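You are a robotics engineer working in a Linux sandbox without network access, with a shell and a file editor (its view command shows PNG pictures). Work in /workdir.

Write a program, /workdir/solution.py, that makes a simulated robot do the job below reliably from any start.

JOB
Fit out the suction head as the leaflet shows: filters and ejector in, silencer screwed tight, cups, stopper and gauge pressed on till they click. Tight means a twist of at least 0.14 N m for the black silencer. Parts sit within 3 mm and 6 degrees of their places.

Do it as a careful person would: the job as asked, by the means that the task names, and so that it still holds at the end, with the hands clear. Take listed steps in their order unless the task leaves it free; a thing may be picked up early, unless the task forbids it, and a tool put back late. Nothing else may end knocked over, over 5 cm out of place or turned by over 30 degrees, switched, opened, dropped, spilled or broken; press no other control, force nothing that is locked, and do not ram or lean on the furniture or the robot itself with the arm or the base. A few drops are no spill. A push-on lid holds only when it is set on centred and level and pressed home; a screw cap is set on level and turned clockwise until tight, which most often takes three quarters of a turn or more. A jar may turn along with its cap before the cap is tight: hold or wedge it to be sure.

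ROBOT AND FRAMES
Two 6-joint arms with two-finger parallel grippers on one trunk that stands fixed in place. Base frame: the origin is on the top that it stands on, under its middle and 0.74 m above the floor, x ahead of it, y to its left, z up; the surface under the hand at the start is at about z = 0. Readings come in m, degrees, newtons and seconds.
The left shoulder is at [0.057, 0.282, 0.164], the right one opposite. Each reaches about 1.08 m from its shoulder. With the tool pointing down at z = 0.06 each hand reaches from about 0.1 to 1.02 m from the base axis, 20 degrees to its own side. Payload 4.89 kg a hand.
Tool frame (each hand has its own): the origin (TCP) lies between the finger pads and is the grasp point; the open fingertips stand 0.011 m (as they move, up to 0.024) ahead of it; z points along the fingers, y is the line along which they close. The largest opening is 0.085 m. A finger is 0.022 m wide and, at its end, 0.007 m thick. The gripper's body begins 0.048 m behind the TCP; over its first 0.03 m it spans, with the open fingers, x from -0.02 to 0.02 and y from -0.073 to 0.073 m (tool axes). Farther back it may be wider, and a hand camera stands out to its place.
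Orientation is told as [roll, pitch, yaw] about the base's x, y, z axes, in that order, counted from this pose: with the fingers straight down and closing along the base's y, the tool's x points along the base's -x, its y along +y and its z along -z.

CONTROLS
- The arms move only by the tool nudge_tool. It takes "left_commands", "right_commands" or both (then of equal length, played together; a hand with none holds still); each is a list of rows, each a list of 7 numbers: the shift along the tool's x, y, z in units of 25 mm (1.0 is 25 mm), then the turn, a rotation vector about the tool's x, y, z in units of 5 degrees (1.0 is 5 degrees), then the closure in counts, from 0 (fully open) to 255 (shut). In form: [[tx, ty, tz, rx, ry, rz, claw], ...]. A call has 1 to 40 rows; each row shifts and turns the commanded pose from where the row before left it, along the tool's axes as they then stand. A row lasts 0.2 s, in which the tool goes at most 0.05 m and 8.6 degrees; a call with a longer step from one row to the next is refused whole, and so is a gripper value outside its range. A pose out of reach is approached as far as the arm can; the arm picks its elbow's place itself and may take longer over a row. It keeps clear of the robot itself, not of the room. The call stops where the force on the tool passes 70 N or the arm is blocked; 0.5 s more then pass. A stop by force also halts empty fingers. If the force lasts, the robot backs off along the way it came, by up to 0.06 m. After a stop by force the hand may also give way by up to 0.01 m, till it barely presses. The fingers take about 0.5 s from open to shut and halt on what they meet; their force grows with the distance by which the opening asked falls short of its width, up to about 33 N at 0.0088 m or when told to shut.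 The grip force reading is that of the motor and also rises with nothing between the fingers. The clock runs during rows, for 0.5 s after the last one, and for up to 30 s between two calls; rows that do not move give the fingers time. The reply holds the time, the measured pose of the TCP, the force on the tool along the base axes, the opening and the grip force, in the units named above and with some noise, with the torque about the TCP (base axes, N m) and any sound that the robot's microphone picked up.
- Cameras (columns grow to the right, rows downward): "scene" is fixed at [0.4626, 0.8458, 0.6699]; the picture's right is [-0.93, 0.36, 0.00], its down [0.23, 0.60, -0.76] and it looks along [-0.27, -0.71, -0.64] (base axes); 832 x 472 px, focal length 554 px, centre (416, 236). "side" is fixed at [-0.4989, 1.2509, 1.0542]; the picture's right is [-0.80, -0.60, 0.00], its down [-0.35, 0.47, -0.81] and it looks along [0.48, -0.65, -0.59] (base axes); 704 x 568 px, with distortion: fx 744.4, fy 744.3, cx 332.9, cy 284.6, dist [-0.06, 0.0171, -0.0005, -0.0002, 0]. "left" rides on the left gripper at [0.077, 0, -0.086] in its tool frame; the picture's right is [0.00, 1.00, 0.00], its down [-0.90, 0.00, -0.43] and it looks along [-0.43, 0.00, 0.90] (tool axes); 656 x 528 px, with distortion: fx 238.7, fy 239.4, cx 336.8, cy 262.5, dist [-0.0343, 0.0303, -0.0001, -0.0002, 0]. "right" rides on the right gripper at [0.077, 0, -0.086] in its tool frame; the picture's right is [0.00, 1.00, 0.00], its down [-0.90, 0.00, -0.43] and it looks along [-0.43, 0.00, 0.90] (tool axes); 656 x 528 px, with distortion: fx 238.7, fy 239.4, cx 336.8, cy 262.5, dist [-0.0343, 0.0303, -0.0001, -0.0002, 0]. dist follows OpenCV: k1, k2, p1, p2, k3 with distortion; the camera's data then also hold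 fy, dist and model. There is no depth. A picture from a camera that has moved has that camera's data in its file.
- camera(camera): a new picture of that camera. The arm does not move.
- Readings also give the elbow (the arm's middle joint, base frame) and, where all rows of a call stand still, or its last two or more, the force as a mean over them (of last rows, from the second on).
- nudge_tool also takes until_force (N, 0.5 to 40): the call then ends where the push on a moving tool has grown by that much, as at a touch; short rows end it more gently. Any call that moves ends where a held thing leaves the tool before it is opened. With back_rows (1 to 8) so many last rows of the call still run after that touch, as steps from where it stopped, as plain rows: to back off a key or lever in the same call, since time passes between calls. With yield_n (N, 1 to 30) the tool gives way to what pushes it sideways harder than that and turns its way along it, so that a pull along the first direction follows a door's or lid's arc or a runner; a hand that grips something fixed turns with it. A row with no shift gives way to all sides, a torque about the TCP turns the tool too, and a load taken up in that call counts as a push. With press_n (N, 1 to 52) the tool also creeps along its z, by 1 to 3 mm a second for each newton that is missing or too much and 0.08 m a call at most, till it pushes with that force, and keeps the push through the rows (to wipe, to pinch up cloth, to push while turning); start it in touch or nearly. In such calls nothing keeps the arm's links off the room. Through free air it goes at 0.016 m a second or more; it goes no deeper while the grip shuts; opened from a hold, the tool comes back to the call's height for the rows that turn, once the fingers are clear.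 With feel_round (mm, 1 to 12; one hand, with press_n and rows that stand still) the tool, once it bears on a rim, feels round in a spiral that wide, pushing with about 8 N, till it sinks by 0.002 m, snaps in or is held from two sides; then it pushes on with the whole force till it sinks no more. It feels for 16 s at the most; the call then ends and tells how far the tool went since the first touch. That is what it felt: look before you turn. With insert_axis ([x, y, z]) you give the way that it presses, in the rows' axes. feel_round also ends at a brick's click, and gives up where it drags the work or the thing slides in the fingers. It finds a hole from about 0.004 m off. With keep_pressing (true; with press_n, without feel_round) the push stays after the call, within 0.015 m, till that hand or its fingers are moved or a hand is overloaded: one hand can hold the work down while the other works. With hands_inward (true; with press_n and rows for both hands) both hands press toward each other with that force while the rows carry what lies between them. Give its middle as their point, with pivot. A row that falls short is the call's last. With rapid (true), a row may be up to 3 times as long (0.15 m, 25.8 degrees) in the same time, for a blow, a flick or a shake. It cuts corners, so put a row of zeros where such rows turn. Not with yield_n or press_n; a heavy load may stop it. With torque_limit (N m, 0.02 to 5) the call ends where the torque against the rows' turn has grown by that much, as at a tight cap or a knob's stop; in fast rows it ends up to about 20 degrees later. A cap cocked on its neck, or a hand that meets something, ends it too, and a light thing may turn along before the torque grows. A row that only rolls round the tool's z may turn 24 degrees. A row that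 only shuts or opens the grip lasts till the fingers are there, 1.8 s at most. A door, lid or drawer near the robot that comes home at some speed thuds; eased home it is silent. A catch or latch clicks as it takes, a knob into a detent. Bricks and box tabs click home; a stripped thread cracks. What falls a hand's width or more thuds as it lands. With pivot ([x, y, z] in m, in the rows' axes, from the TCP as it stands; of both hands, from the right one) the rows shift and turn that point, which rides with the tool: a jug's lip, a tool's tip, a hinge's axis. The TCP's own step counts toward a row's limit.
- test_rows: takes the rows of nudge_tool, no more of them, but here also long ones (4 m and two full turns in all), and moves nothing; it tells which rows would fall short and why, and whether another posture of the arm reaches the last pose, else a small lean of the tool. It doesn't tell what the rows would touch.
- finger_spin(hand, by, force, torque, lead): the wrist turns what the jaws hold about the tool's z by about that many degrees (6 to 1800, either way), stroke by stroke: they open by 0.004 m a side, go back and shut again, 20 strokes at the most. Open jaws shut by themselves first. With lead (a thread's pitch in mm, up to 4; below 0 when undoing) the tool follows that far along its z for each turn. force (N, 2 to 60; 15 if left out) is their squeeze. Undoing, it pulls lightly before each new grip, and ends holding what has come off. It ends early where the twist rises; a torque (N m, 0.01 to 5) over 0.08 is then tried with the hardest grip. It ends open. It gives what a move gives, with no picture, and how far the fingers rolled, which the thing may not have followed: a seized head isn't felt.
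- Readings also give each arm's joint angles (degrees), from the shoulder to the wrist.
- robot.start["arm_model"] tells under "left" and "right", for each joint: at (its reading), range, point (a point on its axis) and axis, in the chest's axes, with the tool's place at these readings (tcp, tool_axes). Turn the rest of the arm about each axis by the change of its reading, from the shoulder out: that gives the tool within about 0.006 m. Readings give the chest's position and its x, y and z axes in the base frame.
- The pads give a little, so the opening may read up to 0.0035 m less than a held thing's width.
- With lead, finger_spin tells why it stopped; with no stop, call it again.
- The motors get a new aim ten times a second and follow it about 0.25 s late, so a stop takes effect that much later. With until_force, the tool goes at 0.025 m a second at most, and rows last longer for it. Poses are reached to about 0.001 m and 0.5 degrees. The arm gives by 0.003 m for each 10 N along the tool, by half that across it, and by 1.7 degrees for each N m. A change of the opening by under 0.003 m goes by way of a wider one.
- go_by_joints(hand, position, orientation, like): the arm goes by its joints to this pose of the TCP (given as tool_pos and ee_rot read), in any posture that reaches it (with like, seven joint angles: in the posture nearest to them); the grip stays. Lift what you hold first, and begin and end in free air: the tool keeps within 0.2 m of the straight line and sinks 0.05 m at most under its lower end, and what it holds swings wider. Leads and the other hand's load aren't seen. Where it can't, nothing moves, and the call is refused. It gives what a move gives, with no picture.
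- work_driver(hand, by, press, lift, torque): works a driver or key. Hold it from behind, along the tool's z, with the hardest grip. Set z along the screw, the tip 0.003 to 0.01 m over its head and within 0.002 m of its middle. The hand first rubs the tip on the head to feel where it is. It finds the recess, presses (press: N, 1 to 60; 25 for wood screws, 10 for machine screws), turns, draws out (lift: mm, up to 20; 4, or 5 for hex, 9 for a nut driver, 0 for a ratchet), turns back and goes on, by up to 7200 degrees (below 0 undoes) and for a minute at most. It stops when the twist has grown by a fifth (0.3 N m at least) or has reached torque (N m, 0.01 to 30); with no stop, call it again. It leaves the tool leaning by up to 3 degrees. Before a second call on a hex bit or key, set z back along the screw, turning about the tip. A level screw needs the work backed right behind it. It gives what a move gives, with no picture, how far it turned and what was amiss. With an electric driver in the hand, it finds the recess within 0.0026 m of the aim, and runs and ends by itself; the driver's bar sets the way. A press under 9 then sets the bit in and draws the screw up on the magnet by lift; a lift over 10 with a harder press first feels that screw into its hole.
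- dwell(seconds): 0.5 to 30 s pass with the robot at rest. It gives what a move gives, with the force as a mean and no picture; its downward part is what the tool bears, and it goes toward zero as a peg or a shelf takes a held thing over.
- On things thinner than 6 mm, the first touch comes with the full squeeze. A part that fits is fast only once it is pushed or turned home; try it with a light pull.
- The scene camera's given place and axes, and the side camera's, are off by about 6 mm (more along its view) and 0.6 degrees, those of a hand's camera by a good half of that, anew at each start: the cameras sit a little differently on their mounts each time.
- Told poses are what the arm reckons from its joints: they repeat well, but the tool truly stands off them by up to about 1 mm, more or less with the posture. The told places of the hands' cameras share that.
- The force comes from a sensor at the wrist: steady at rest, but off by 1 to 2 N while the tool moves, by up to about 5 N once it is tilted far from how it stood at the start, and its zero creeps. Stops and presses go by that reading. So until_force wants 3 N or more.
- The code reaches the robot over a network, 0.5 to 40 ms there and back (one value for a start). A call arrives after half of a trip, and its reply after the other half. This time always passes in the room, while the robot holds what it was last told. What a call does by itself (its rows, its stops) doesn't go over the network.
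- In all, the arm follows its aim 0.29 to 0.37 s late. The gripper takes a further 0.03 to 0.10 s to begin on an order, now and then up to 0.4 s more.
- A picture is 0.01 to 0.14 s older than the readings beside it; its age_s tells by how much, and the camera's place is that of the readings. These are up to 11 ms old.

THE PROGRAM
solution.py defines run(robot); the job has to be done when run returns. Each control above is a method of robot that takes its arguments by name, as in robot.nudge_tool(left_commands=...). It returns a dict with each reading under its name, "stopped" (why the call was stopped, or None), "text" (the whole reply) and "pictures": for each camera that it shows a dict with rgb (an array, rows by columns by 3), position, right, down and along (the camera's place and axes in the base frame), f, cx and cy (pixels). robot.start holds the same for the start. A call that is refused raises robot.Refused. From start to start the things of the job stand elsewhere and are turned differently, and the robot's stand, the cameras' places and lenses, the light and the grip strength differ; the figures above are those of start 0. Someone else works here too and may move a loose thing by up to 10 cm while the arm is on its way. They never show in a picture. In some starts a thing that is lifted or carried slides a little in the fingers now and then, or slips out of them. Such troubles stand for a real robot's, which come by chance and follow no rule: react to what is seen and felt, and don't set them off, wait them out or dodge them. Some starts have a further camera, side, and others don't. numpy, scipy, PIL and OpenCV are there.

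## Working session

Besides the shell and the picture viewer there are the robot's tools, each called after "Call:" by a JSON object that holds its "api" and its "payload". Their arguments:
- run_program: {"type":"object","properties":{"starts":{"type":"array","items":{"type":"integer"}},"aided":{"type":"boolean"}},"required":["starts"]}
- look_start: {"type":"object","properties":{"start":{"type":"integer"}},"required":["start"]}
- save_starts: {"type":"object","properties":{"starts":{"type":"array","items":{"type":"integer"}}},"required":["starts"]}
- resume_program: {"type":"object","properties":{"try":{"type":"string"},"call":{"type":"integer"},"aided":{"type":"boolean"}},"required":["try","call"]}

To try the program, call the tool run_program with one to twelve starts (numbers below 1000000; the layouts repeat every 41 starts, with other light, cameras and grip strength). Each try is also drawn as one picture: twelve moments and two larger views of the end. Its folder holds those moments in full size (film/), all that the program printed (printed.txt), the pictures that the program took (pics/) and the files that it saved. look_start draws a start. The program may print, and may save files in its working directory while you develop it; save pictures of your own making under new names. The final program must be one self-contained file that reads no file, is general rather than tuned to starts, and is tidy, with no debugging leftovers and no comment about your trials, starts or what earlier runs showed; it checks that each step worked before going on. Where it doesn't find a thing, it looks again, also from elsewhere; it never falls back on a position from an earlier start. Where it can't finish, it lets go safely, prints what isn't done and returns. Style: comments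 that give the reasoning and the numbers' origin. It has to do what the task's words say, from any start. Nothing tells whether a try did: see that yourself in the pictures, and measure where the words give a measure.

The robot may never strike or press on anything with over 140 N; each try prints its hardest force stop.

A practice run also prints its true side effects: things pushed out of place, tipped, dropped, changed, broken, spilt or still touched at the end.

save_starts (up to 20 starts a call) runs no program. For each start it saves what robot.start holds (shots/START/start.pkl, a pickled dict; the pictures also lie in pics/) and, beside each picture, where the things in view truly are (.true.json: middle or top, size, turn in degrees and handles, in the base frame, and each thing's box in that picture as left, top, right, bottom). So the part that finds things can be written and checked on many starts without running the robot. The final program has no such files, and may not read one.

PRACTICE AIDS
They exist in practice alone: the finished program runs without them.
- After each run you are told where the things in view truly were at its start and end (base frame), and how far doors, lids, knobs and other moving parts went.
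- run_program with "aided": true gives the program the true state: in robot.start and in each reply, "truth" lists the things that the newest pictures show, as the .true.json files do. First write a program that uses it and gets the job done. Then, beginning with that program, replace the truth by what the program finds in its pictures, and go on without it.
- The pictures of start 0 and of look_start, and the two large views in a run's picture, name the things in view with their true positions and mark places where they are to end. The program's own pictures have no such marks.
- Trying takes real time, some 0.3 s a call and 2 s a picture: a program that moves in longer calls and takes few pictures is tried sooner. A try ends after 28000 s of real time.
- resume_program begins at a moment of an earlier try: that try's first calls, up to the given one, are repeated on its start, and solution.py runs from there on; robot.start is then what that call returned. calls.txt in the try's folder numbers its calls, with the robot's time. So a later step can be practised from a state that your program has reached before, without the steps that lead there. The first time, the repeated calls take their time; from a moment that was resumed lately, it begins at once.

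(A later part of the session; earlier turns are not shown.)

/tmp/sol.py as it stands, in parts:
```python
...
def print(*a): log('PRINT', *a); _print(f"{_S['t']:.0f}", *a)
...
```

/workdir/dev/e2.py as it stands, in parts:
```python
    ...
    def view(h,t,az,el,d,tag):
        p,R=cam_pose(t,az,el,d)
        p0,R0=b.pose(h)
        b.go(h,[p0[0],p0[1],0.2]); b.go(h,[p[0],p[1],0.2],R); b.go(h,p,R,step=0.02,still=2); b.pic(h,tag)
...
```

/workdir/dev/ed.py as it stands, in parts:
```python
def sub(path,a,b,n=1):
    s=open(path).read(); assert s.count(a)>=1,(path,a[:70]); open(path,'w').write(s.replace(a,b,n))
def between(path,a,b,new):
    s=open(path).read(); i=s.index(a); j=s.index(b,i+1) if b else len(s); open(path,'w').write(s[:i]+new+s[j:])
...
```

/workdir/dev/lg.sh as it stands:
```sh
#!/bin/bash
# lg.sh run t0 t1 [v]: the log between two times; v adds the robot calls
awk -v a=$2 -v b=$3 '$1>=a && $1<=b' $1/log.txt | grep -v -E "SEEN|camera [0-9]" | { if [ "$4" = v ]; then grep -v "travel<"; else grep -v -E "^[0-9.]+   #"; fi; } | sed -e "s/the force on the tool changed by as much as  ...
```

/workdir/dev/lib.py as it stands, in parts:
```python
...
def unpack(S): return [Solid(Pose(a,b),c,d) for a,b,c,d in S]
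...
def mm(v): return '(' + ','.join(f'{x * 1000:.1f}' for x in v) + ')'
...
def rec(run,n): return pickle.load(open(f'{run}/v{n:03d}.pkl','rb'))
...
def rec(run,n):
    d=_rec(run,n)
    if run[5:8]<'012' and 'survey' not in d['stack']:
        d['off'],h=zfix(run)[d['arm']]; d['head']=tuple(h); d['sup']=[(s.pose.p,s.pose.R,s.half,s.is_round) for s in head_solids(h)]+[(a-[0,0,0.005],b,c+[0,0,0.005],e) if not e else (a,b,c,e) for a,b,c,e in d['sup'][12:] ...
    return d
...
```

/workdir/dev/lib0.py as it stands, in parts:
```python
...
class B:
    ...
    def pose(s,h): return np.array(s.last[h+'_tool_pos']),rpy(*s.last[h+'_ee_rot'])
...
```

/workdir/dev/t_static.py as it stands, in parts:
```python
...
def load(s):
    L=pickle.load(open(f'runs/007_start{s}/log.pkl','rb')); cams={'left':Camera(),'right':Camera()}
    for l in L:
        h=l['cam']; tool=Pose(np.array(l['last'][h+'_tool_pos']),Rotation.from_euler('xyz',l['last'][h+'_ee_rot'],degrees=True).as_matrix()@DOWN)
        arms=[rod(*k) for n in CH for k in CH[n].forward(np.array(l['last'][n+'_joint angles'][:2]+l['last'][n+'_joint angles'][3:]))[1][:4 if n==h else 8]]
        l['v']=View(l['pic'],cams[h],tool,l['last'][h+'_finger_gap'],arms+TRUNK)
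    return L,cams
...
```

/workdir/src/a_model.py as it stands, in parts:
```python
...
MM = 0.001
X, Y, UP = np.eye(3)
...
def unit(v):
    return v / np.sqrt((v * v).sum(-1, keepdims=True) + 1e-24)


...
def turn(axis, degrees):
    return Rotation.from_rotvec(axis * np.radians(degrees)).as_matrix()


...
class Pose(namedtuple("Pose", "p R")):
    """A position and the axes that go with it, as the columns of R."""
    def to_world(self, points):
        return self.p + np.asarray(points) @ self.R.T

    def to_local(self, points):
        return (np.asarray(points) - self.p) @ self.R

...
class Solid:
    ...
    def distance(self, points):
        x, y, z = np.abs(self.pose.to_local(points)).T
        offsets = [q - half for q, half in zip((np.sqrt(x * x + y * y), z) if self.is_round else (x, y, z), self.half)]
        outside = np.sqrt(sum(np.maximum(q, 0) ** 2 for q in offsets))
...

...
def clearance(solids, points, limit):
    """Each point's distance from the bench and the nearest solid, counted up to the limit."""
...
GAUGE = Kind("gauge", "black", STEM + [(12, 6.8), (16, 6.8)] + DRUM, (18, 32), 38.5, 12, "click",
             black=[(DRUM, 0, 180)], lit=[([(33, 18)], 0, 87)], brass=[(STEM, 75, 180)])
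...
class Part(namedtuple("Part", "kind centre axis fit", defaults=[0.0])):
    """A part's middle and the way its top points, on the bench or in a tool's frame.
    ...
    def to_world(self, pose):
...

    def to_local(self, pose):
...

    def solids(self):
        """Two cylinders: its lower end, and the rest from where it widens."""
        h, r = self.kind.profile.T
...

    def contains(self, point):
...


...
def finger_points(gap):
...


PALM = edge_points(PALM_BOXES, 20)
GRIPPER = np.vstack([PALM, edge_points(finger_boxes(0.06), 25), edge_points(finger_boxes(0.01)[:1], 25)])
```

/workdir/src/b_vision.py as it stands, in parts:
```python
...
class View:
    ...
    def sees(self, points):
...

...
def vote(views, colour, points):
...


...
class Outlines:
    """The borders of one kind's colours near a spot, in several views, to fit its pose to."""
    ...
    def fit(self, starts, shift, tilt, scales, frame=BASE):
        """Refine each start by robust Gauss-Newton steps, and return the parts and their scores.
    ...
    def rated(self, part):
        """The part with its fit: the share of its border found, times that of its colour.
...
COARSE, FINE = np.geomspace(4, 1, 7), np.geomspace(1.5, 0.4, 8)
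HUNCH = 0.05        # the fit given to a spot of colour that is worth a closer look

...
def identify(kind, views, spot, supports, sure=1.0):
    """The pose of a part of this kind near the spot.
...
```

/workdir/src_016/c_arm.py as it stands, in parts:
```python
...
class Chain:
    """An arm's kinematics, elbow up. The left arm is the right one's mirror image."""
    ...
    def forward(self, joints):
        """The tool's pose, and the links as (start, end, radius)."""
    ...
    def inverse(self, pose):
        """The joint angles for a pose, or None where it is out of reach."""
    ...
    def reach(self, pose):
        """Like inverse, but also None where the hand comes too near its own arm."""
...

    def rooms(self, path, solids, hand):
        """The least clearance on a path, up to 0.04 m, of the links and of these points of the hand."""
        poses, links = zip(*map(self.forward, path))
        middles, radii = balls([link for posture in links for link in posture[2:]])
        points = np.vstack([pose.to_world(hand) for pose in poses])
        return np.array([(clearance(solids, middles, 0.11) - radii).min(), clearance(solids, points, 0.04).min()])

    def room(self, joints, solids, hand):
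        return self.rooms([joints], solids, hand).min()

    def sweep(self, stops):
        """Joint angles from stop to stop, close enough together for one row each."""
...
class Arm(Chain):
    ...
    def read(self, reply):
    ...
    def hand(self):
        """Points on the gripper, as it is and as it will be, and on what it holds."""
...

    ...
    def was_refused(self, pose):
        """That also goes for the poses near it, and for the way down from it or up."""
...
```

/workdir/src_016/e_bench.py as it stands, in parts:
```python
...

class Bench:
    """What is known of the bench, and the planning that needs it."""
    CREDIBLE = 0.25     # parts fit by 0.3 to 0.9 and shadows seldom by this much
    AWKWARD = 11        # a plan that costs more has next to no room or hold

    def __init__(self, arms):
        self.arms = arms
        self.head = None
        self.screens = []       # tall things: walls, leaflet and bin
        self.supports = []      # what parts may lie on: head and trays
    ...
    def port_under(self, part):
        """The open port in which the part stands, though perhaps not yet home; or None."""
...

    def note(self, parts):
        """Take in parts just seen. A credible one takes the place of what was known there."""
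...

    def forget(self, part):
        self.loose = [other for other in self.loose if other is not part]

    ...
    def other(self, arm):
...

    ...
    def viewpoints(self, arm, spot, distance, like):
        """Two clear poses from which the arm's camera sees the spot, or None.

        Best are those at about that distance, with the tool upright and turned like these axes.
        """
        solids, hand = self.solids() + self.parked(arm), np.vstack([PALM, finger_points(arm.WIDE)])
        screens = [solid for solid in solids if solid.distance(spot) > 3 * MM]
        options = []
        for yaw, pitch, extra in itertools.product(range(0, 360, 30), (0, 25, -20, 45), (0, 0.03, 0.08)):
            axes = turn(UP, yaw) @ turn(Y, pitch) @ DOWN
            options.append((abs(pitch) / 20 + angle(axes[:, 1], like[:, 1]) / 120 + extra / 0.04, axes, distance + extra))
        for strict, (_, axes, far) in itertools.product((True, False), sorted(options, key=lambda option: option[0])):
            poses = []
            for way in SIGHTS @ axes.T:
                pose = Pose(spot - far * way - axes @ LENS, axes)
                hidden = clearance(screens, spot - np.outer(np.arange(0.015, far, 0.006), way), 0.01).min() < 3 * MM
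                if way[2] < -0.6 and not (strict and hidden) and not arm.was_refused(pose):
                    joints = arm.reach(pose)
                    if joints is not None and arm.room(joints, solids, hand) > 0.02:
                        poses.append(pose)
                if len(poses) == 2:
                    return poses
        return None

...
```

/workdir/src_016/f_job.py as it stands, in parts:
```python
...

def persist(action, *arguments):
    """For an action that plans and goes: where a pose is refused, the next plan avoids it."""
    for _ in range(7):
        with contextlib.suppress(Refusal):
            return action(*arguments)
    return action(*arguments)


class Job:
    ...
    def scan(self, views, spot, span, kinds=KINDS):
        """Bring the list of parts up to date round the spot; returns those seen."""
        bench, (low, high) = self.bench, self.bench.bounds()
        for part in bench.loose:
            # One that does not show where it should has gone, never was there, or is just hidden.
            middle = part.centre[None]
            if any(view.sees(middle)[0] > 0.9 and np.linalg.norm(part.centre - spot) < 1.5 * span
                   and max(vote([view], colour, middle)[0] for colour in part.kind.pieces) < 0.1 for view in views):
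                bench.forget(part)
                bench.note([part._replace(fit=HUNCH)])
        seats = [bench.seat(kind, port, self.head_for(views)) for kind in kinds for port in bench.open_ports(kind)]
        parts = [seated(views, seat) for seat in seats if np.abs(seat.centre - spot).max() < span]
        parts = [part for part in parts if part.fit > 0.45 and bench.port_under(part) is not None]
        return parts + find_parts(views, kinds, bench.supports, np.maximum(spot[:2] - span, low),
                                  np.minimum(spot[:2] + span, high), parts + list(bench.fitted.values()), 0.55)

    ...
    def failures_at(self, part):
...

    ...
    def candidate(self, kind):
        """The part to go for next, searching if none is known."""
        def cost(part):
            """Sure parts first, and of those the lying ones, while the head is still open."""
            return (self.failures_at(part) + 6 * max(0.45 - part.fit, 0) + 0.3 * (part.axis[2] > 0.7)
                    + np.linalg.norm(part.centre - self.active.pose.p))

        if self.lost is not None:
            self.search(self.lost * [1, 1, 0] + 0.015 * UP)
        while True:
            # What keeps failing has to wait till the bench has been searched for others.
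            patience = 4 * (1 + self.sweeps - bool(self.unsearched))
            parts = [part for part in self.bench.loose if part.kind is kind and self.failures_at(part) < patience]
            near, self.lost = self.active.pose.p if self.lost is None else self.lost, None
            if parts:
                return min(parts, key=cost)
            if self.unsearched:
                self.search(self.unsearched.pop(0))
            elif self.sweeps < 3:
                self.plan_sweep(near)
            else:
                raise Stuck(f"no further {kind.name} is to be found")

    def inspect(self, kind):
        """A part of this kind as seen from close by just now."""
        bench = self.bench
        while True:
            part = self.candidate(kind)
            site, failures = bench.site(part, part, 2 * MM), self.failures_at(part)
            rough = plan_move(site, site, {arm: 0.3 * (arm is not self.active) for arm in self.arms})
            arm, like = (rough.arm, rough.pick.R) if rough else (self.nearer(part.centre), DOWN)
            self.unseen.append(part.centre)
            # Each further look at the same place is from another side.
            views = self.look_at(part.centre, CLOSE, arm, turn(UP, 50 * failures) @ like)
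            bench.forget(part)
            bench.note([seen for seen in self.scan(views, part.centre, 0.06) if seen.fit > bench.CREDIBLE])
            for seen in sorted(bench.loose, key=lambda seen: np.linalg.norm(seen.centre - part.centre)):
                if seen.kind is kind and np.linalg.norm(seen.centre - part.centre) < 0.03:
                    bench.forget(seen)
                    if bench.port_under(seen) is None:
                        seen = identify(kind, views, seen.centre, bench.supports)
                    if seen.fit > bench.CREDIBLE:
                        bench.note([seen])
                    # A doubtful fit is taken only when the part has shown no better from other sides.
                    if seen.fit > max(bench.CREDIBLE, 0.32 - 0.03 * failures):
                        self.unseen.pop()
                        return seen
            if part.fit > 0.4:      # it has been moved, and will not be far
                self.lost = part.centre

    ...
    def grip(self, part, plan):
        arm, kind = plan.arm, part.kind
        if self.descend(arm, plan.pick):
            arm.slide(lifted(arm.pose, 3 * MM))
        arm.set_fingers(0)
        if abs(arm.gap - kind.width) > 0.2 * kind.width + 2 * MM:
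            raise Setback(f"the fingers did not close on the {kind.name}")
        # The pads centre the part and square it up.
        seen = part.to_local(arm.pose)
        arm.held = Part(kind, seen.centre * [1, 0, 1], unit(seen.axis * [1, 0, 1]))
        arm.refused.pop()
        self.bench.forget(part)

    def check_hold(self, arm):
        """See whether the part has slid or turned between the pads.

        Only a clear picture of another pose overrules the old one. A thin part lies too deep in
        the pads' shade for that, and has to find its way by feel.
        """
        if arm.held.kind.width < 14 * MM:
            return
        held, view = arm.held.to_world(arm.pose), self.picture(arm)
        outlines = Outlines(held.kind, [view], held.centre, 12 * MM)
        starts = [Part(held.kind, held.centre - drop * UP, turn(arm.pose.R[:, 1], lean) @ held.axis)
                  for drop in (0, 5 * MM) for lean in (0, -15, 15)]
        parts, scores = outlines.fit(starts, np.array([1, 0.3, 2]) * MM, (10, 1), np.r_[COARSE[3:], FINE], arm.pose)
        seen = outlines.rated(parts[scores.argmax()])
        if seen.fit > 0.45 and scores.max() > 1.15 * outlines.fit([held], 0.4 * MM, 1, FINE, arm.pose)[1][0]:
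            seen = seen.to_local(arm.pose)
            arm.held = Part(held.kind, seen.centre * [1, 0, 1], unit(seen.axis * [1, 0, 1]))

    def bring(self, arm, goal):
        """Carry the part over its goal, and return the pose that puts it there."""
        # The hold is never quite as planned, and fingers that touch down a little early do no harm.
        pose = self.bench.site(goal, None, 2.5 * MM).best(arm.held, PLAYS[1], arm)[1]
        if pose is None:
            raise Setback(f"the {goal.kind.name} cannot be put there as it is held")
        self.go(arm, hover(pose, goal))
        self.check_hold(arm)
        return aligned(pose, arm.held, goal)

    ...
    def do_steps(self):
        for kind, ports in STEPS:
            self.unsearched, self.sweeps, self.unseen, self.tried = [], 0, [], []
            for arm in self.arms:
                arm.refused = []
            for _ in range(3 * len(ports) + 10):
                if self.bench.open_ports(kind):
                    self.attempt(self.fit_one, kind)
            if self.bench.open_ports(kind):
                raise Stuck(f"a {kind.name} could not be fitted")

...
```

```bash
cd /workdir && export OMP_NUM_THREADS=1 && W=190 dev/lg.sh runs/016_start17 995 1060 v; python3 - <<'EOF'
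import pickle
for n in (190,191,192,193):
    d=pickle.load(open(f'runs/016_start17/v{n:03d}.pkl','rb')); print(n,d['t'],d['arm'],[(t['name'][:9],t.get('centre',t.get('top'))) for t in d['truth'] if any(s in t['name'] for s in ('board','gauge','stop','silen','eject'))])
EOF
```

```text
996.0   #694 feel<insert<do_steps r n15 {'until_force': 4} (306.1,-114.0,99.7) [0.0, -15.3, 29.9] F [-0.7, -0.5, 1.1] gap10.7 row7 TOUCH
1001.1   #695 insert<do_steps r n5 {'press_n': 12, 'feel_round': 4} (306.2,-115.8,82.7) [0.2, -15.9, 29.9] F [-0.7, 0.0, 2.0] gap10.7 row5 it sank and bears again, or is held from two sides;
1002.2   #696 set_fingers<let_go<fasten<insert r n1  (306.2,-115.8,82.6) [0.2, -15.9, 29.9] F [-0.9, 0.2, 1.2] gap17.7   
1004.1   #697 slide<let_go<fasten<insert r n6  (305.8,-115.9,147.3) [0.2, -15.9, 29.9] F [-0.7, 0.3, 0.7] gap17.7   
1007.2 SITS True 2 2 ejector (310.5,-111.6,54.0) T3 h25 f0.76 vs seat (-0.3,-0.4,-0.0) seat err(-0.2,0.9,0.0) trueT0
1007.2 CAND silencer (345.9,-160.5,8.7) T87 h95 f0.38
1011.4 CAND silencer (344.6,50.5,4.7) T79 h-86 f0.38
1021.1 CAND silencer (214.2,-407.0,19.0) T0 h0 f0.95
1029.5 INSP silencer (214.1,-406.6,19.0) T0 h0 f0.87 err(0.1,1.4,0.0) trueT0
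1029.5 PLAN right turn cost1.9 lean-30 hold(1.5,0.0,23.5) play14 tilt30 goal silencer (360.0,-500.0,19.0) T0 h0 f0.00
1037.3   #724 feel<descend<grip r n12 {'until_force': 5} (221.4,-399.3,39.8) [-0.1, -29.9, -135.2] F [-0.4, -0.2, 0.9] gap43.2   
1039.1   #725 set_fingers<grip<do_steps r n1  (221.4,-399.2,39.8) [-0.1, -29.9, -135.1] F [-0.4, -0.1, 1.0] gap28.7   
1041.4   #726 slide<do_steps r n8  (221.9,-398.9,139.6) [-0.1, -29.9, -135.1] F [-0.3, 0.1, 0.1] gap28.7   
1043.7 HOLD silencer kept f0.86 was err(0.1,0.9,0.4) trueT1 T0 seen err(0.1,0.6,0.6) T2 gap28.7
1045.8   #730 slide<set_down r n6  (360.0,-489.1,64.7) [0.3, -30.0, -90.0] F [0.1, -0.1, 1.2] gap28.7   
1047.9   #731 feel<set_down<do_steps r n6 {'until_force': 3} (360.4,-489.4,46.5) [-0.2, -29.6, -89.8] F [0.1, -0.2, 0.9] gap28.7   
1049.8   #732 feel<set_down<do_steps r n10 {'until_force': 3} (360.3,-489.3,40.1) [-0.2, -29.7, -89.8] F [0.6, -0.1, 2.0] gap28.7 row7 TOUCH
1050.9   #733 set_fingers<let_go<set_down r n1  (360.3,-489.3,40.0) [-0.2, -29.7, -89.8] F [0.3, -0.2, 1.1] gap35.7   
1053.0   #734 slide<let_go<set_down r n7  (360.3,-489.4,139.7) [-0.2, -29.7, -89.8] F [0.0, -0.6, 1.1] gap35.7   
1053.0 CAND silencer (360.0,-500.0,19.0) T0 h0 f1.00
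1057.0 INSP silencer (360.0,-499.7,19.0) T0 h0 f0.47 err(-1.0,1.3,0.0) trueT0
1057.0 PLAN right fit cost0.3 lean0 hold(0.0,0.0,23.9) play14 tilt0 goal 2
190 1021.1 right [('green eje', [0.311, -0.112, 0.054]), ('black sil', [0.214, -0.408, 0.019]), ('red stopp', [0.383, -0.322, 0.019]), ('vacuum ga', [0.369, -0.284, 0.024])]
191 1027.9 right [('green eje', [0.311, -0.112, 0.054]), ('black sil', [0.214, -0.408, 0.019]), ('red stopp', [0.375, -0.318, 0.019]), ('vacuum ga', [0.385, -0.211, 0.02])]
192 1029.5 right [('green eje', [0.311, -0.112, 0.054]), ('black sil', [0.214, -0.408, 0.019]), ('red stopp', [0.375, -0.318, 0.019]), ('vacuum ga', [0.385, -0.211, 0.02])]
193 1043.7 right [('green eje', [0.311, -0.112, 0.054]), ('black sil', [0.36, -0.501, 0.119]), ('red stopp', [0.375, -0.318, 0.019]), ('vacuum ga', [0.385, -0.211, 0.02])]
```

```bash
cd /workdir && export OMP_NUM_THREADS=1 && W=190 dev/lg.sh runs/016_start17 1021 1029 v; awk '$1>1020 && $1<1029' runs/016_start17/log.txt | cut -c1-170; python3 - <<'EOF'
exec(open('dev/lib.py').read())
a,b=rec('runs/016_start17',190),rec('runs/016_start17',191); c=Chain(-1)
path=c.sweep([c.inverse(Pose(*a['tool'])),c.inverse(Pose(*b['tool']))])
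g=Part(GAUGE,np.array([.369,-.284,.024]),UP).solids()
print(min(c.forward(q)[0].to_world(GRIPPER)[:,2].min() for q in path), c.rooms(path,g,GRIPPER))
EOF
```

```text
1021.1 CAND silencer (214.2,-407.0,19.0) T0 h0 f0.95
1021.1   #714 travel<go<pictures<look_at r n4  (389.2,-24.9,56.5) [0.4, -0.1, 0.1] F [-0.6, 0.3, 0.7] gap84.7   
1021.1   #715 camera 190
1021.1 CAND silencer (214.2,-407.0,19.0) T0 h0 f0.95
1027.9   #717 travel<go<pictures<look_at r n22  (230.1,-398.1,72.7) [0.2, -20.2, -150.1] F [-0.2, 0.2, 0.4] gap84.7   
1027.9   #718 camera 191
0.038286526122121356 [0.04       0.02673461]
```

```bash
cd /workdir && export OMP_NUM_THREADS=1 && python3 - <<'EOF'
exec(open('dev/lib.py').read())
a,b=rec('runs/016_start17',190),rec('runs/016_start17',191); c=Chain(-1)
path=c.sweep([c.inverse(Pose(*a['tool'])),c.inverse(Pose(*b['tool']))]); print(len(path))
g=Part(GAUGE,np.array([.369,-.284,.024]),UP).solids(); H=np.vstack([PALM,finger_points(0.085)])
for q in path[::2]:
    P=c.forward(q)[0]; print(mm(P.p),round(P.to_world(H)[:,2].min()*1000),np.round(c.rooms([q],g,H)*1000),np.round(c.rooms([q],unpack(a['sup']),H)*1000))
EOF
grep -E "gauge" runs/016_start12/log.txt | grep -v SEEN | cut -c1-150
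```

```text
20
(394.5,-52.0,62.9) 51 [40. 40.] [40. 40.]
(399.4,-105.3,74.0) 60 [40. 40.] [40. 40.]
(396.9,-156.5,82.7) 67 [40. 40.] [40. 40.]
(387.9,-204.5,89.1) 72 [40. 40.] [40. 40.]
(373.0,-248.5,93.0) 75 [40. 40.] [40. 40.]
(353.1,-287.8,94.5) 75 [40. 36.] [40. 40.]
(329.4,-322.0,93.6) 74 [40. 38.] [40. 40.]
(302.7,-350.7,90.4) 72 [40. 40.] [40. 40.]
(274.2,-373.8,85.0) 68 [40. 40.] [40. 40.]
(244.8,-391.4,77.3) 62 [40. 40.] [40. 40.]
756.4 CAND gauge (276.7,-112.1,13.3) T46 h168 f0.43
762.2 INSP gauge (276.4,-112.2,13.7) T46 h168 f0.40 err(-0.6,1.8,0.7) trueT47
799.1 CAND gauge (207.2,-111.8,13.5) T46 h161 f0.54
810.1 INSP gauge (206.9,-112.0,13.5) T46 h160 f0.58 err(-0.1,2.0,0.5) trueT47
826.9 HOLD gauge kept f0.42 was err(0.8,0.5,1.0) trueT3 T0 seen err(-1.3,-0.6,2.2) T6 gap39.6
836.9 SITS True 0 1 gauge (285.3,-66.0,55.5) T1 h-87 f0.62 vs seat (0.0,-0.2,0.5) seat err(0.2,2.2,0.0) trueT0
841.2 SITS True 0 2 gauge (285.1,-66.7,55.3) T2 h106 f0.52 vs seat (-0.1,-0.9,0.3) seat err(0.2,2.2,0.0) trueT0
```

```bash
cd /workdir && export OMP_NUM_THREADS=1 && python3 - <<'EOF'
exec(open('dev/ed.py').read())
sub(B,"HUNCH = 0.05        # the fit given to a spot of colour that is worth a closer look","HUNCH = 0.1         # from this fit on, a spot of colour is worth a closer look")
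sub(C,'''        """The least clearance on a path, up to 0.04 m, of the links and of these points of the hand."""
''','''        """The least clearance on a path, up to 0.04 m, of the links and of these points of the hand.

        A third figure keeps the hand over any part that was moved unseen: with the usual
        margins it then passes 0.045 m over the bench, and no part is taller than 0.04 m.
        """
''')
sub(C,'''        return np.array([(clearance(solids, middles, 0.11) - radii).min(), clearance(solids, points, 0.04).min()])
''','''        return np.array([(clearance(solids, middles, 0.11) - radii).min(),
                         clearance(solids, points, 0.04).min(), points[:, 2].min() - 0.03])
''')
sub(E,'''class Bench:
''','''def is_hidden(spot, eye, solids):
    """Whether one of the solids, other than those at the spot, stands in the line of sight."""
    others = [solid for solid in solids if solid.distance(spot) > 3 * MM]
    return clearance(others, np.linspace(spot, eye, 40)[3:], 0.01).min() < 3 * MM


class Bench:
''')
sub(E,'''        screens = [solid for solid in solids if solid.distance(spot) > 3 * MM]
''','')
sub(E,'''                hidden = clearance(screens, spot - np.outer(np.arange(0.015, far, 0.006), way), 0.01).min() < 3 * MM
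                if way[2] < -0.6 and not (strict and hidden) and not arm.was_refused(pose):
                    joints = arm.reach(pose)
                    if joints is not None and arm.room(joints, solids, hand) > 0.02:
                        poses.append(pose)
''','''                joints = arm.reach(pose) if way[2] < -0.6 and not arm.was_refused(pose) else None
                if joints is not None and arm.room(joints, solids, hand) > 0.02:
                    if not (strict and is_hidden(spot, spot - far * way, solids)):
                        poses.append(pose)
''')
sub(E,'''    def forget(self, part):
''','''    def explains(self, part):
        """Whether that is only another reading of a fitted part, or of a better fitting loose one."""
        rivals = [other for other in self.fitted.values() if other.kind is part.kind or other.kind.fixing != "drop"]
        rivals += [other for other in self.loose if other.fit > part.fit + 0.05]
        return any(other.contains(part.centre) for other in rivals)

    def forget(self, part):
''')
between(F,'''        for part in bench.loose:
            # One that does not show''','''        seats = [bench.seat''','''        for part, view in itertools.product(bench.loose, views):
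            # One that does not show where it should has gone, or never was there.
            middle = part.centre[None]
            if (part.fit > HUNCH and np.linalg.norm(part.centre - spot) < 1.5 * span and view.sees(middle)[0] > 0.9
                    and max(vote([view], colour, middle)[0] for colour in part.kind.pieces) < 0.1
                    and not is_hidden(part.centre, view.pose.p, bench.solids(part))):
                bench.forget(part)
                bench.note([part._replace(fit=HUNCH)])
''')
sub(F,'''            # What keeps failing has to wait till the bench has been searched for others.
            patience = 4 * (1 + self.sweeps - bool(self.unsearched))
            parts = [part for part in self.bench.loose if part.kind is kind and self.failures_at(part) < patience]
''','''            # What hardly fits or keeps failing has to wait till the bench has been searched for others.
            searched = self.sweeps - bool(self.unsearched)
            parts = [part for part in self.bench.loose if part.kind is kind and (part.fit >= HUNCH or searched)
                     and self.failures_at(part) < 4 * (1 + searched)]
''')
between(F,'''            for seen in sorted(bench.loose, key=lambda seen: np''','''            if part.fit > 0.4:''','''            near = [seen for seen in bench.loose if seen.kind is kind and seen.fit > bench.CREDIBLE
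                    and np.linalg.norm(seen.centre - part.centre) < 0.03]
            seen = min(near, key=lambda seen: np.linalg.norm(seen.centre - part.centre), default=part)
            bench.forget(seen)
            if seen is part or bench.port_under(seen) is None:
                seen = identify(kind, views, seen.centre, bench.supports)
            if seen.fit > 1.5 * HUNCH and not bench.explains(seen):
                bench.note([seen])
                # A doubtful fit is taken only when the part has shown no better from other sides.
                if seen.fit > max(bench.CREDIBLE, 0.32 - 0.03 * failures):
                    self.unseen.pop()
                    return seen
''')
between(F,'''        outlines = Outlines(held.kind, [view], held.centre, 12 * MM)
''','''    def bring(self''','''        outlines = Outlines(held.kind, [view], held.centre, 12 * MM)
        best = outlines.fit([held], 0.4 * MM, 1, FINE, arm.pose)[1][0]
        slides = np.array([(0, 0, 0), (0, 0, 5), (4, 0, 0), (-4, 0, 0)]) * MM @ arm.pose.R.T
        for leans, tilt in (([0], 1), ([0, -15, 15], (10, 1))):
            starts = [Part(held.kind, held.centre + slide, turn(arm.pose.R[:, 1], lean) @ held.axis)
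                      for slide in slides for lean in leans]
            parts, scores = outlines.fit(starts, np.array([1, 0.3, 1]) * MM, tilt, np.r_[COARSE[3:], FINE], arm.pose)
            seen = outlines.rated(parts[scores.argmax()])
            # A lit end over a shaded side looks like the whole part seen end on.
            end_on = abs(seen.axis @ unit(seen.centre - view.pose.p)) > 0.9
            if seen.fit > 0.45 and scores.max() > 1.15 * best and not end_on:
                best, arm.held = scores.max(), between_pads(seen, arm.pose)

''')
sub(F,'''        # The pads centre the part and square it up.
        seen = part.to_local(arm.pose)
        arm.held = Part(kind, seen.centre * [1, 0, 1], unit(seen.axis * [1, 0, 1]))
''','''        arm.held = between_pads(part, arm.pose)
''')
sub(F,'''def persist(action''','''def between_pads(part, pose):
    """The part in the tool's frame, once the pads have centred it and squared it up."""
    part = part.to_local(pose)
    return Part(part.kind, part.centre * [1, 0, 1], unit(part.axis * [1, 0, 1]))


def persist(action''')
sub(F,"range(3 * len(ports) + 10)","range(4 * len(ports) + 16)")
EOF
grep -n "def scan" -A22 src/f_job.py; cat dev/ed.py dev/build.sh
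```

```text
89:    def scan(self, views, spot, span, kinds=KINDS):
90-        """Bring the list of parts up to date round the spot; returns those seen."""
91-        bench, (low, high) = self.bench, self.bench.bounds()
92-        for part, view in itertools.product(bench.loose, views):
93-            # One that does not show where it should has gone, or never was there.
94-            middle = part.centre[None]
95-            if (part.fit > HUNCH and np.linalg.norm(part.centre - spot) < 1.5 * span and view.sees(middle)[0] > 0.9
96-                    and max(vote([view], colour, middle)[0] for colour in part.kind.pieces) < 0.1
97-                    and not is_hidden(part.centre, view.pose.p, bench.solids(part))):
98-                bench.forget(part)
99-                bench.note([part._replace(fit=HUNCH)])
100-        seats = [bench.seat(kind, port, self.head_for(views)) for kind in kinds for port in bench.open_ports(kind)]
101-        parts = [seated(views, seat) for seat in seats if np.abs(seat.centre - spot).max() < span]
102-        parts = [part for part in parts if part.fit > 0.45 and bench.port_under(part) is not None]
103-        return parts + find_parts(views, kinds, bench.supports, np.maximum(spot[:2] - span, low),
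104-                                  np.minimum(spot[:2] + span, high), parts + list(bench.fitted.values()), 0.55)
105-
106-    def head_for(self, views):
107-        return next(arm.head for arm in self.arms if arm.camera is views[0].camera)
108-
109-    # Getting to know the bench
110-
111-    def survey(self):
def sub(path,a,b,n=1):
    s=open(path).read(); assert s.count(a)>=1,(path,a[:70]); open(path,'w').write(s.replace(a,b,n))
def between(path,a,b,new):
    s=open(path).read(); i=s.index(a); j=s.index(b,i+1) if b else len(s); open(path,'w').write(s[:i]+new+s[j:])
A,B,C,D,E,F=['/workdir/src/'+x+'.py' for x in 'a_model b_vision c_arm d_plan e_bench f_job'.split()]
#!/bin/bash
# build.sh [dev [mode words]]: concatenate the sections; with "dev", append the logging layer
cd /workdir; cat src/[a-z]_*.py > /tmp/sol.py
if [ "$1" = dev ]; then shift; sed "s/@@MODE@@/$*/" dev/layer.py >> /tmp/sol.py; fi
python -m py_compile /tmp/sol.py && cp /tmp/sol.py solution.py
```

```bash
cd /workdir && export OMP_NUM_THREADS=1 && python3 - <<'EOF'
exec(open('dev/ed.py').read())
sub(E,'''    def explains(self, part):
        """Whether that is only another reading of a fitted part, or of a better fitting loose one."""
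''','''    def explains(self, part, found):
        """Whether that is only another reading of a fitted part, or of one found that fits better."""
''')
sub(E,"rivals += [other for other in self.loose if other.fit > part.fit + 0.05]","rivals += [other for other in found if other.kind is not part.kind and other.fit > part.fit + 0.05]")
between(F,'''            bench.note([seen for seen in self.scan(views, part.centre, 0.06)''','''            seen = min(near''','''            found = [seen for seen in self.scan(views, part.centre, 0.06) if seen.fit > bench.CREDIBLE]
            bench.note(found)
            near = [seen for seen in found if seen.kind is kind and np.linalg.norm(seen.centre - part.centre) < 0.03]
''')
sub(F,"not bench.explains(seen):","not bench.explains(seen, found):")
EOF
cat dev/t_plan.py | head -50; cat dev/t_all.py | head -40; for r in 10 12 15 20 26; do echo == $r; grep -E "PRINT|PLAN (none|.* (turn|free|SHOVE|fasten))" runs/016_start$r/log.txt | cut -c1-150; done
```

```text
"plan every part of the given layouts from the truth, with the furniture of a surveyed run"
exec(open('dev/lib.py').read())
class R: start=pickle.load(open('shots/6/start.pkl','rb'))
def truth_parts(T,loose):
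    out=[]
    for t in T:
        k=NAME[t['name']]; c=np.array(t['centre']); axis=UP
        if t['tilt']>3:
            near=min([p for p in loose if p.kind is k],key=lambda p:np.linalg.norm(p.centre-c)); h=np.degrees(np.arctan2(near.axis[1],near.axis[0]))
            axis=heading(h)*np.sin(np.radians(t['tilt']))+UP*np.cos(np.radians(t['tilt']))
            if np.linalg.norm(near.centre-c)<0.012 and abs(angle(near.axis,UP)-t['tilt'])<8: c=near.centre
        p=Part(k,c,axis,1.0); out.append(p)
    return out
def scene(run):
    S=pickle.load(open(run+'/survey.pkl','rb')); T={}
    for n in range(24):
        for t in rec(run,n)['truth']: T[t['name'],tuple(t['centre'])]=t
    j=Job(R); b=j.bench; b.head=Pose(*S['head']); b.screens=wall_solids(b.head)+unpack(S['screens'])[2:]
    sup=unpack(S['sup']); b.supports=head_solids(b.head)+sup[next(i for i,s in enumerate(sup+[None]) if i>=12 and (s is None or (not s.is_round and s.pose.p[2]<0.005))):]
    b.loose=truth_parts([t for t in T.values() if t['name'] in NAME],[unp(p) for p in S['loose']])
    return j,b
def dplan(plan):
    if plan is None: return 'NONE'
    if plan.aim=='shove': return f"{plan.arm.name[0]} SHOVE c{plan.cost:.1f} tip{mm(plan.pick.to_world([0,0,tip_reach(SHUT)]))} by{mm(plan.goal.p-plan.pick.p)} tilt{angle(plan.pick.R[:,2],-UP):.0f}"
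    return f"{plan.arm.name[0]} {plan.aim} c{plan.cost:.1f} lean{np.degrees(np.arctan2(plan.hold.axis[0],-plan.hold.axis[2])):.0f} play{plan.play*1000:.0f} tilt{angle(plan.pick.R[:,2],-UP):.0f}"+(f' via T{angle(plan.goal.axis,UP):.0f}' if plan.aim=='turn' else '')
if __name__=='__main__' and 't_plan' in sys.argv[0]:
  for run in sys.argv[1:]:
    j,b=scene(run); o=[]; t00=time.time()
    for kind,ports in STEPS:
        for p in sorted([p for p in b.loose if p.kind is kind],key=lambda p:p.axis[2]):
            t0=time.time(); plan=b.plan(p,dict.fromkeys(j.arms,0),False); dt=time.time()-t0
            view=any(b.viewpoints(a,p.centre,CLOSE,DOWN) for a in j.arms)
            if plan is None or plan.cost>7 or plan.aim!='fit' or dt>6 or not view:
                o.append(f"{kind.name[:5]} {np.round(p.centre[:2]*1000).astype(int)} T{angle(p.axis,UP):.0f} {dt:.0f}s "+('' if view else 'NOVIEW ')+dplan(plan))
            port=plan.goal if plan and plan.aim=='fit' else b.open_ports(kind)[0]
            b.forget(p); b.fitted[kind,port]=b.seat(kind,port,b.head)
    print(run[5:],f'{time.time()-t00:.0f}s','\n    '.join(o),flush=True)
"plans for the true parts of layouts 0-30, with the head placed by its brass port in the scene picture"
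exec(open('dev/t_plan.py').read())
import json
def head_of(n):
    st=pickle.load(open(f'shots/{n}/start.pkl','rb')); pic=st['pictures']['scene']
    v=View(pic,Camera(),Pose(np.array([5.,0,5]),np.eye(3)),0.085,[]); v.open[:]=255
    cands=grid([0.185,0.235,0.285],[-0.054,-0.004,0.046,0.096,0.146],[0])
    def sc(c):
        px=v.project(c+PORTS[2,:3]-[0,0,0.005]); return blur(v.paint('brass').astype(np.float32),8)[int(px[1]),int(px[0])]
    s=[sc(c) for c in cands]; return cands[np.argmax(s)],max(s)
for n in map(int,sys.argv[1:]):
    T={}
    for f in glob.glob(f'shots/{n}/pics/*.true.json'):
        for t in json.load(open(f))['things']: T[t['name'],tuple(t['centre'])]=t
    c,s=head_of(n); j=Job(R); b=j.bench; b.head=on_bench(*c[:2],0); b.screens=wall_solids(b.head); b.supports=head_solids(b.head)
    b.loose=[Part(NAME[t['name']],np.array(t['centre']),UP,1.0) for t in T.values() if t['name'] in NAME and t['tilt']<3]; o=[]
    for kind,ports in STEPS:
        for p in [p for p in b.loose if p.kind is kind]:
            plan=b.plan(p,dict.fromkeys(j.arms,0),False); view=any(b.viewpoints(a,p.centre,CLOSE,DOWN) for a in j.arms)
            if plan is None or plan.cost>7 or plan.aim!='fit' or not view: o.append(f"{kind.name[:5]} {np.round(p.centre[:2]*1000).astype(int)} "+('' if view else 'NOVIEW ')+dplan(plan))
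            b.forget(p); b.fitted[kind,plan.goal if plan and plan.aim=='fit' else b.open_ports(kind)[0]]=None
            b.fitted={k:b.seat(*k,b.head) for k in b.fitted}
    print(n,mm(c[:2]),round(s),len(T),'; '.join(o),flush=True)
== 10
201.3 PLAN right turn cost3.9 lean45 hold(-4.6,0.0,24.6) play14 tilt45 goal filter (360.0,-500.0,12.2) T0 h0 f0.00
617.8 PLAN right turn cost0.7 lean-15 hold(0.8,0.0,23.8) play14 tilt15 goal silencer (360.0,-500.0,19.0) T0 h0 f0.00
838.5 PRINT Done: all parts are fitted.
== 12
762.2 PLAN right SHOVE c1.8 tip(304.0,-112.2,3.2) by(-71.0,0.0,0.0) tilt0
849.8 PRINT Done: all parts are fitted.
== 15
138.4 PLAN right free cost7.2 lean-90 hold(2.5,0.0,23.0) play7 tilt15 goal filter (360.7,-29.0,9.1) T105 h61 f0.43
184.5 PLAN left turn cost2.9 lean-90 hold(6.5,0.0,21.5) play14 tilt0 goal filter (400.0,120.0,6.1) T90 h45 f0.00
214.8 PLAN left turn cost8.8 lean-45 hold(-2.4,0.0,26.1) play14 tilt45 goal filter (400.0,120.0,12.2) T0 h0 f0.00
876.8 PRINT Done: all parts are fitted.
== 20
241.8 PLAN right turn cost4.5 lean-45 hold(4.6,0.0,24.6) play14 tilt45 goal filter (440.0,-260.0,12.2) T0 h0 f0.00
376.6 PLAN right free cost9.5 lean-30 hold(14.2,0.0,18.1) play14 tilt30 goal filter (205.4,-435.9,12.2) T0 h0 f0.41
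1020.9 PRINT Done: all parts are fitted.
== 26
544.2 PLAN right turn cost4.3 lean-45 hold(2.1,0.0,23.0) play14 tilt45 goal silencer (440.0,-220.0,19.0) T0 h0 f0.00
755.0 PRINT Done: all parts are fitted.
```

```bash
cd /workdir && export OMP_NUM_THREADS=1 && (timeout 500 python3 dev/t_all.py $(seq 0 15) > /tmp/o1.txt 2>&1 & timeout 500 python3 dev/t_all.py $(seq 16 30) > /tmp/o2.txt 2>&1; wait); cat /tmp/o1.txt /tmp/o2.txt | grep -E "NOVIEW|NONE|SHOVE|Error" | cut -c1-250; cat /tmp/o1.txt /tmp/o2.txt | wc -l; dev/build.sh dev
```

```text
20 (185.0,-54.0) 0 16 filte [ 158 -490] r turn c4.3 lean-45 play14 tilt45 via T0; small [152   5] NONE; small [142  72] NONE
26 (285.0,-54.0) 27 16 large [326  61] NONE; silen [ 171 -361] r turn c4.0 lean-45 play14 tilt45 via T0
31
```

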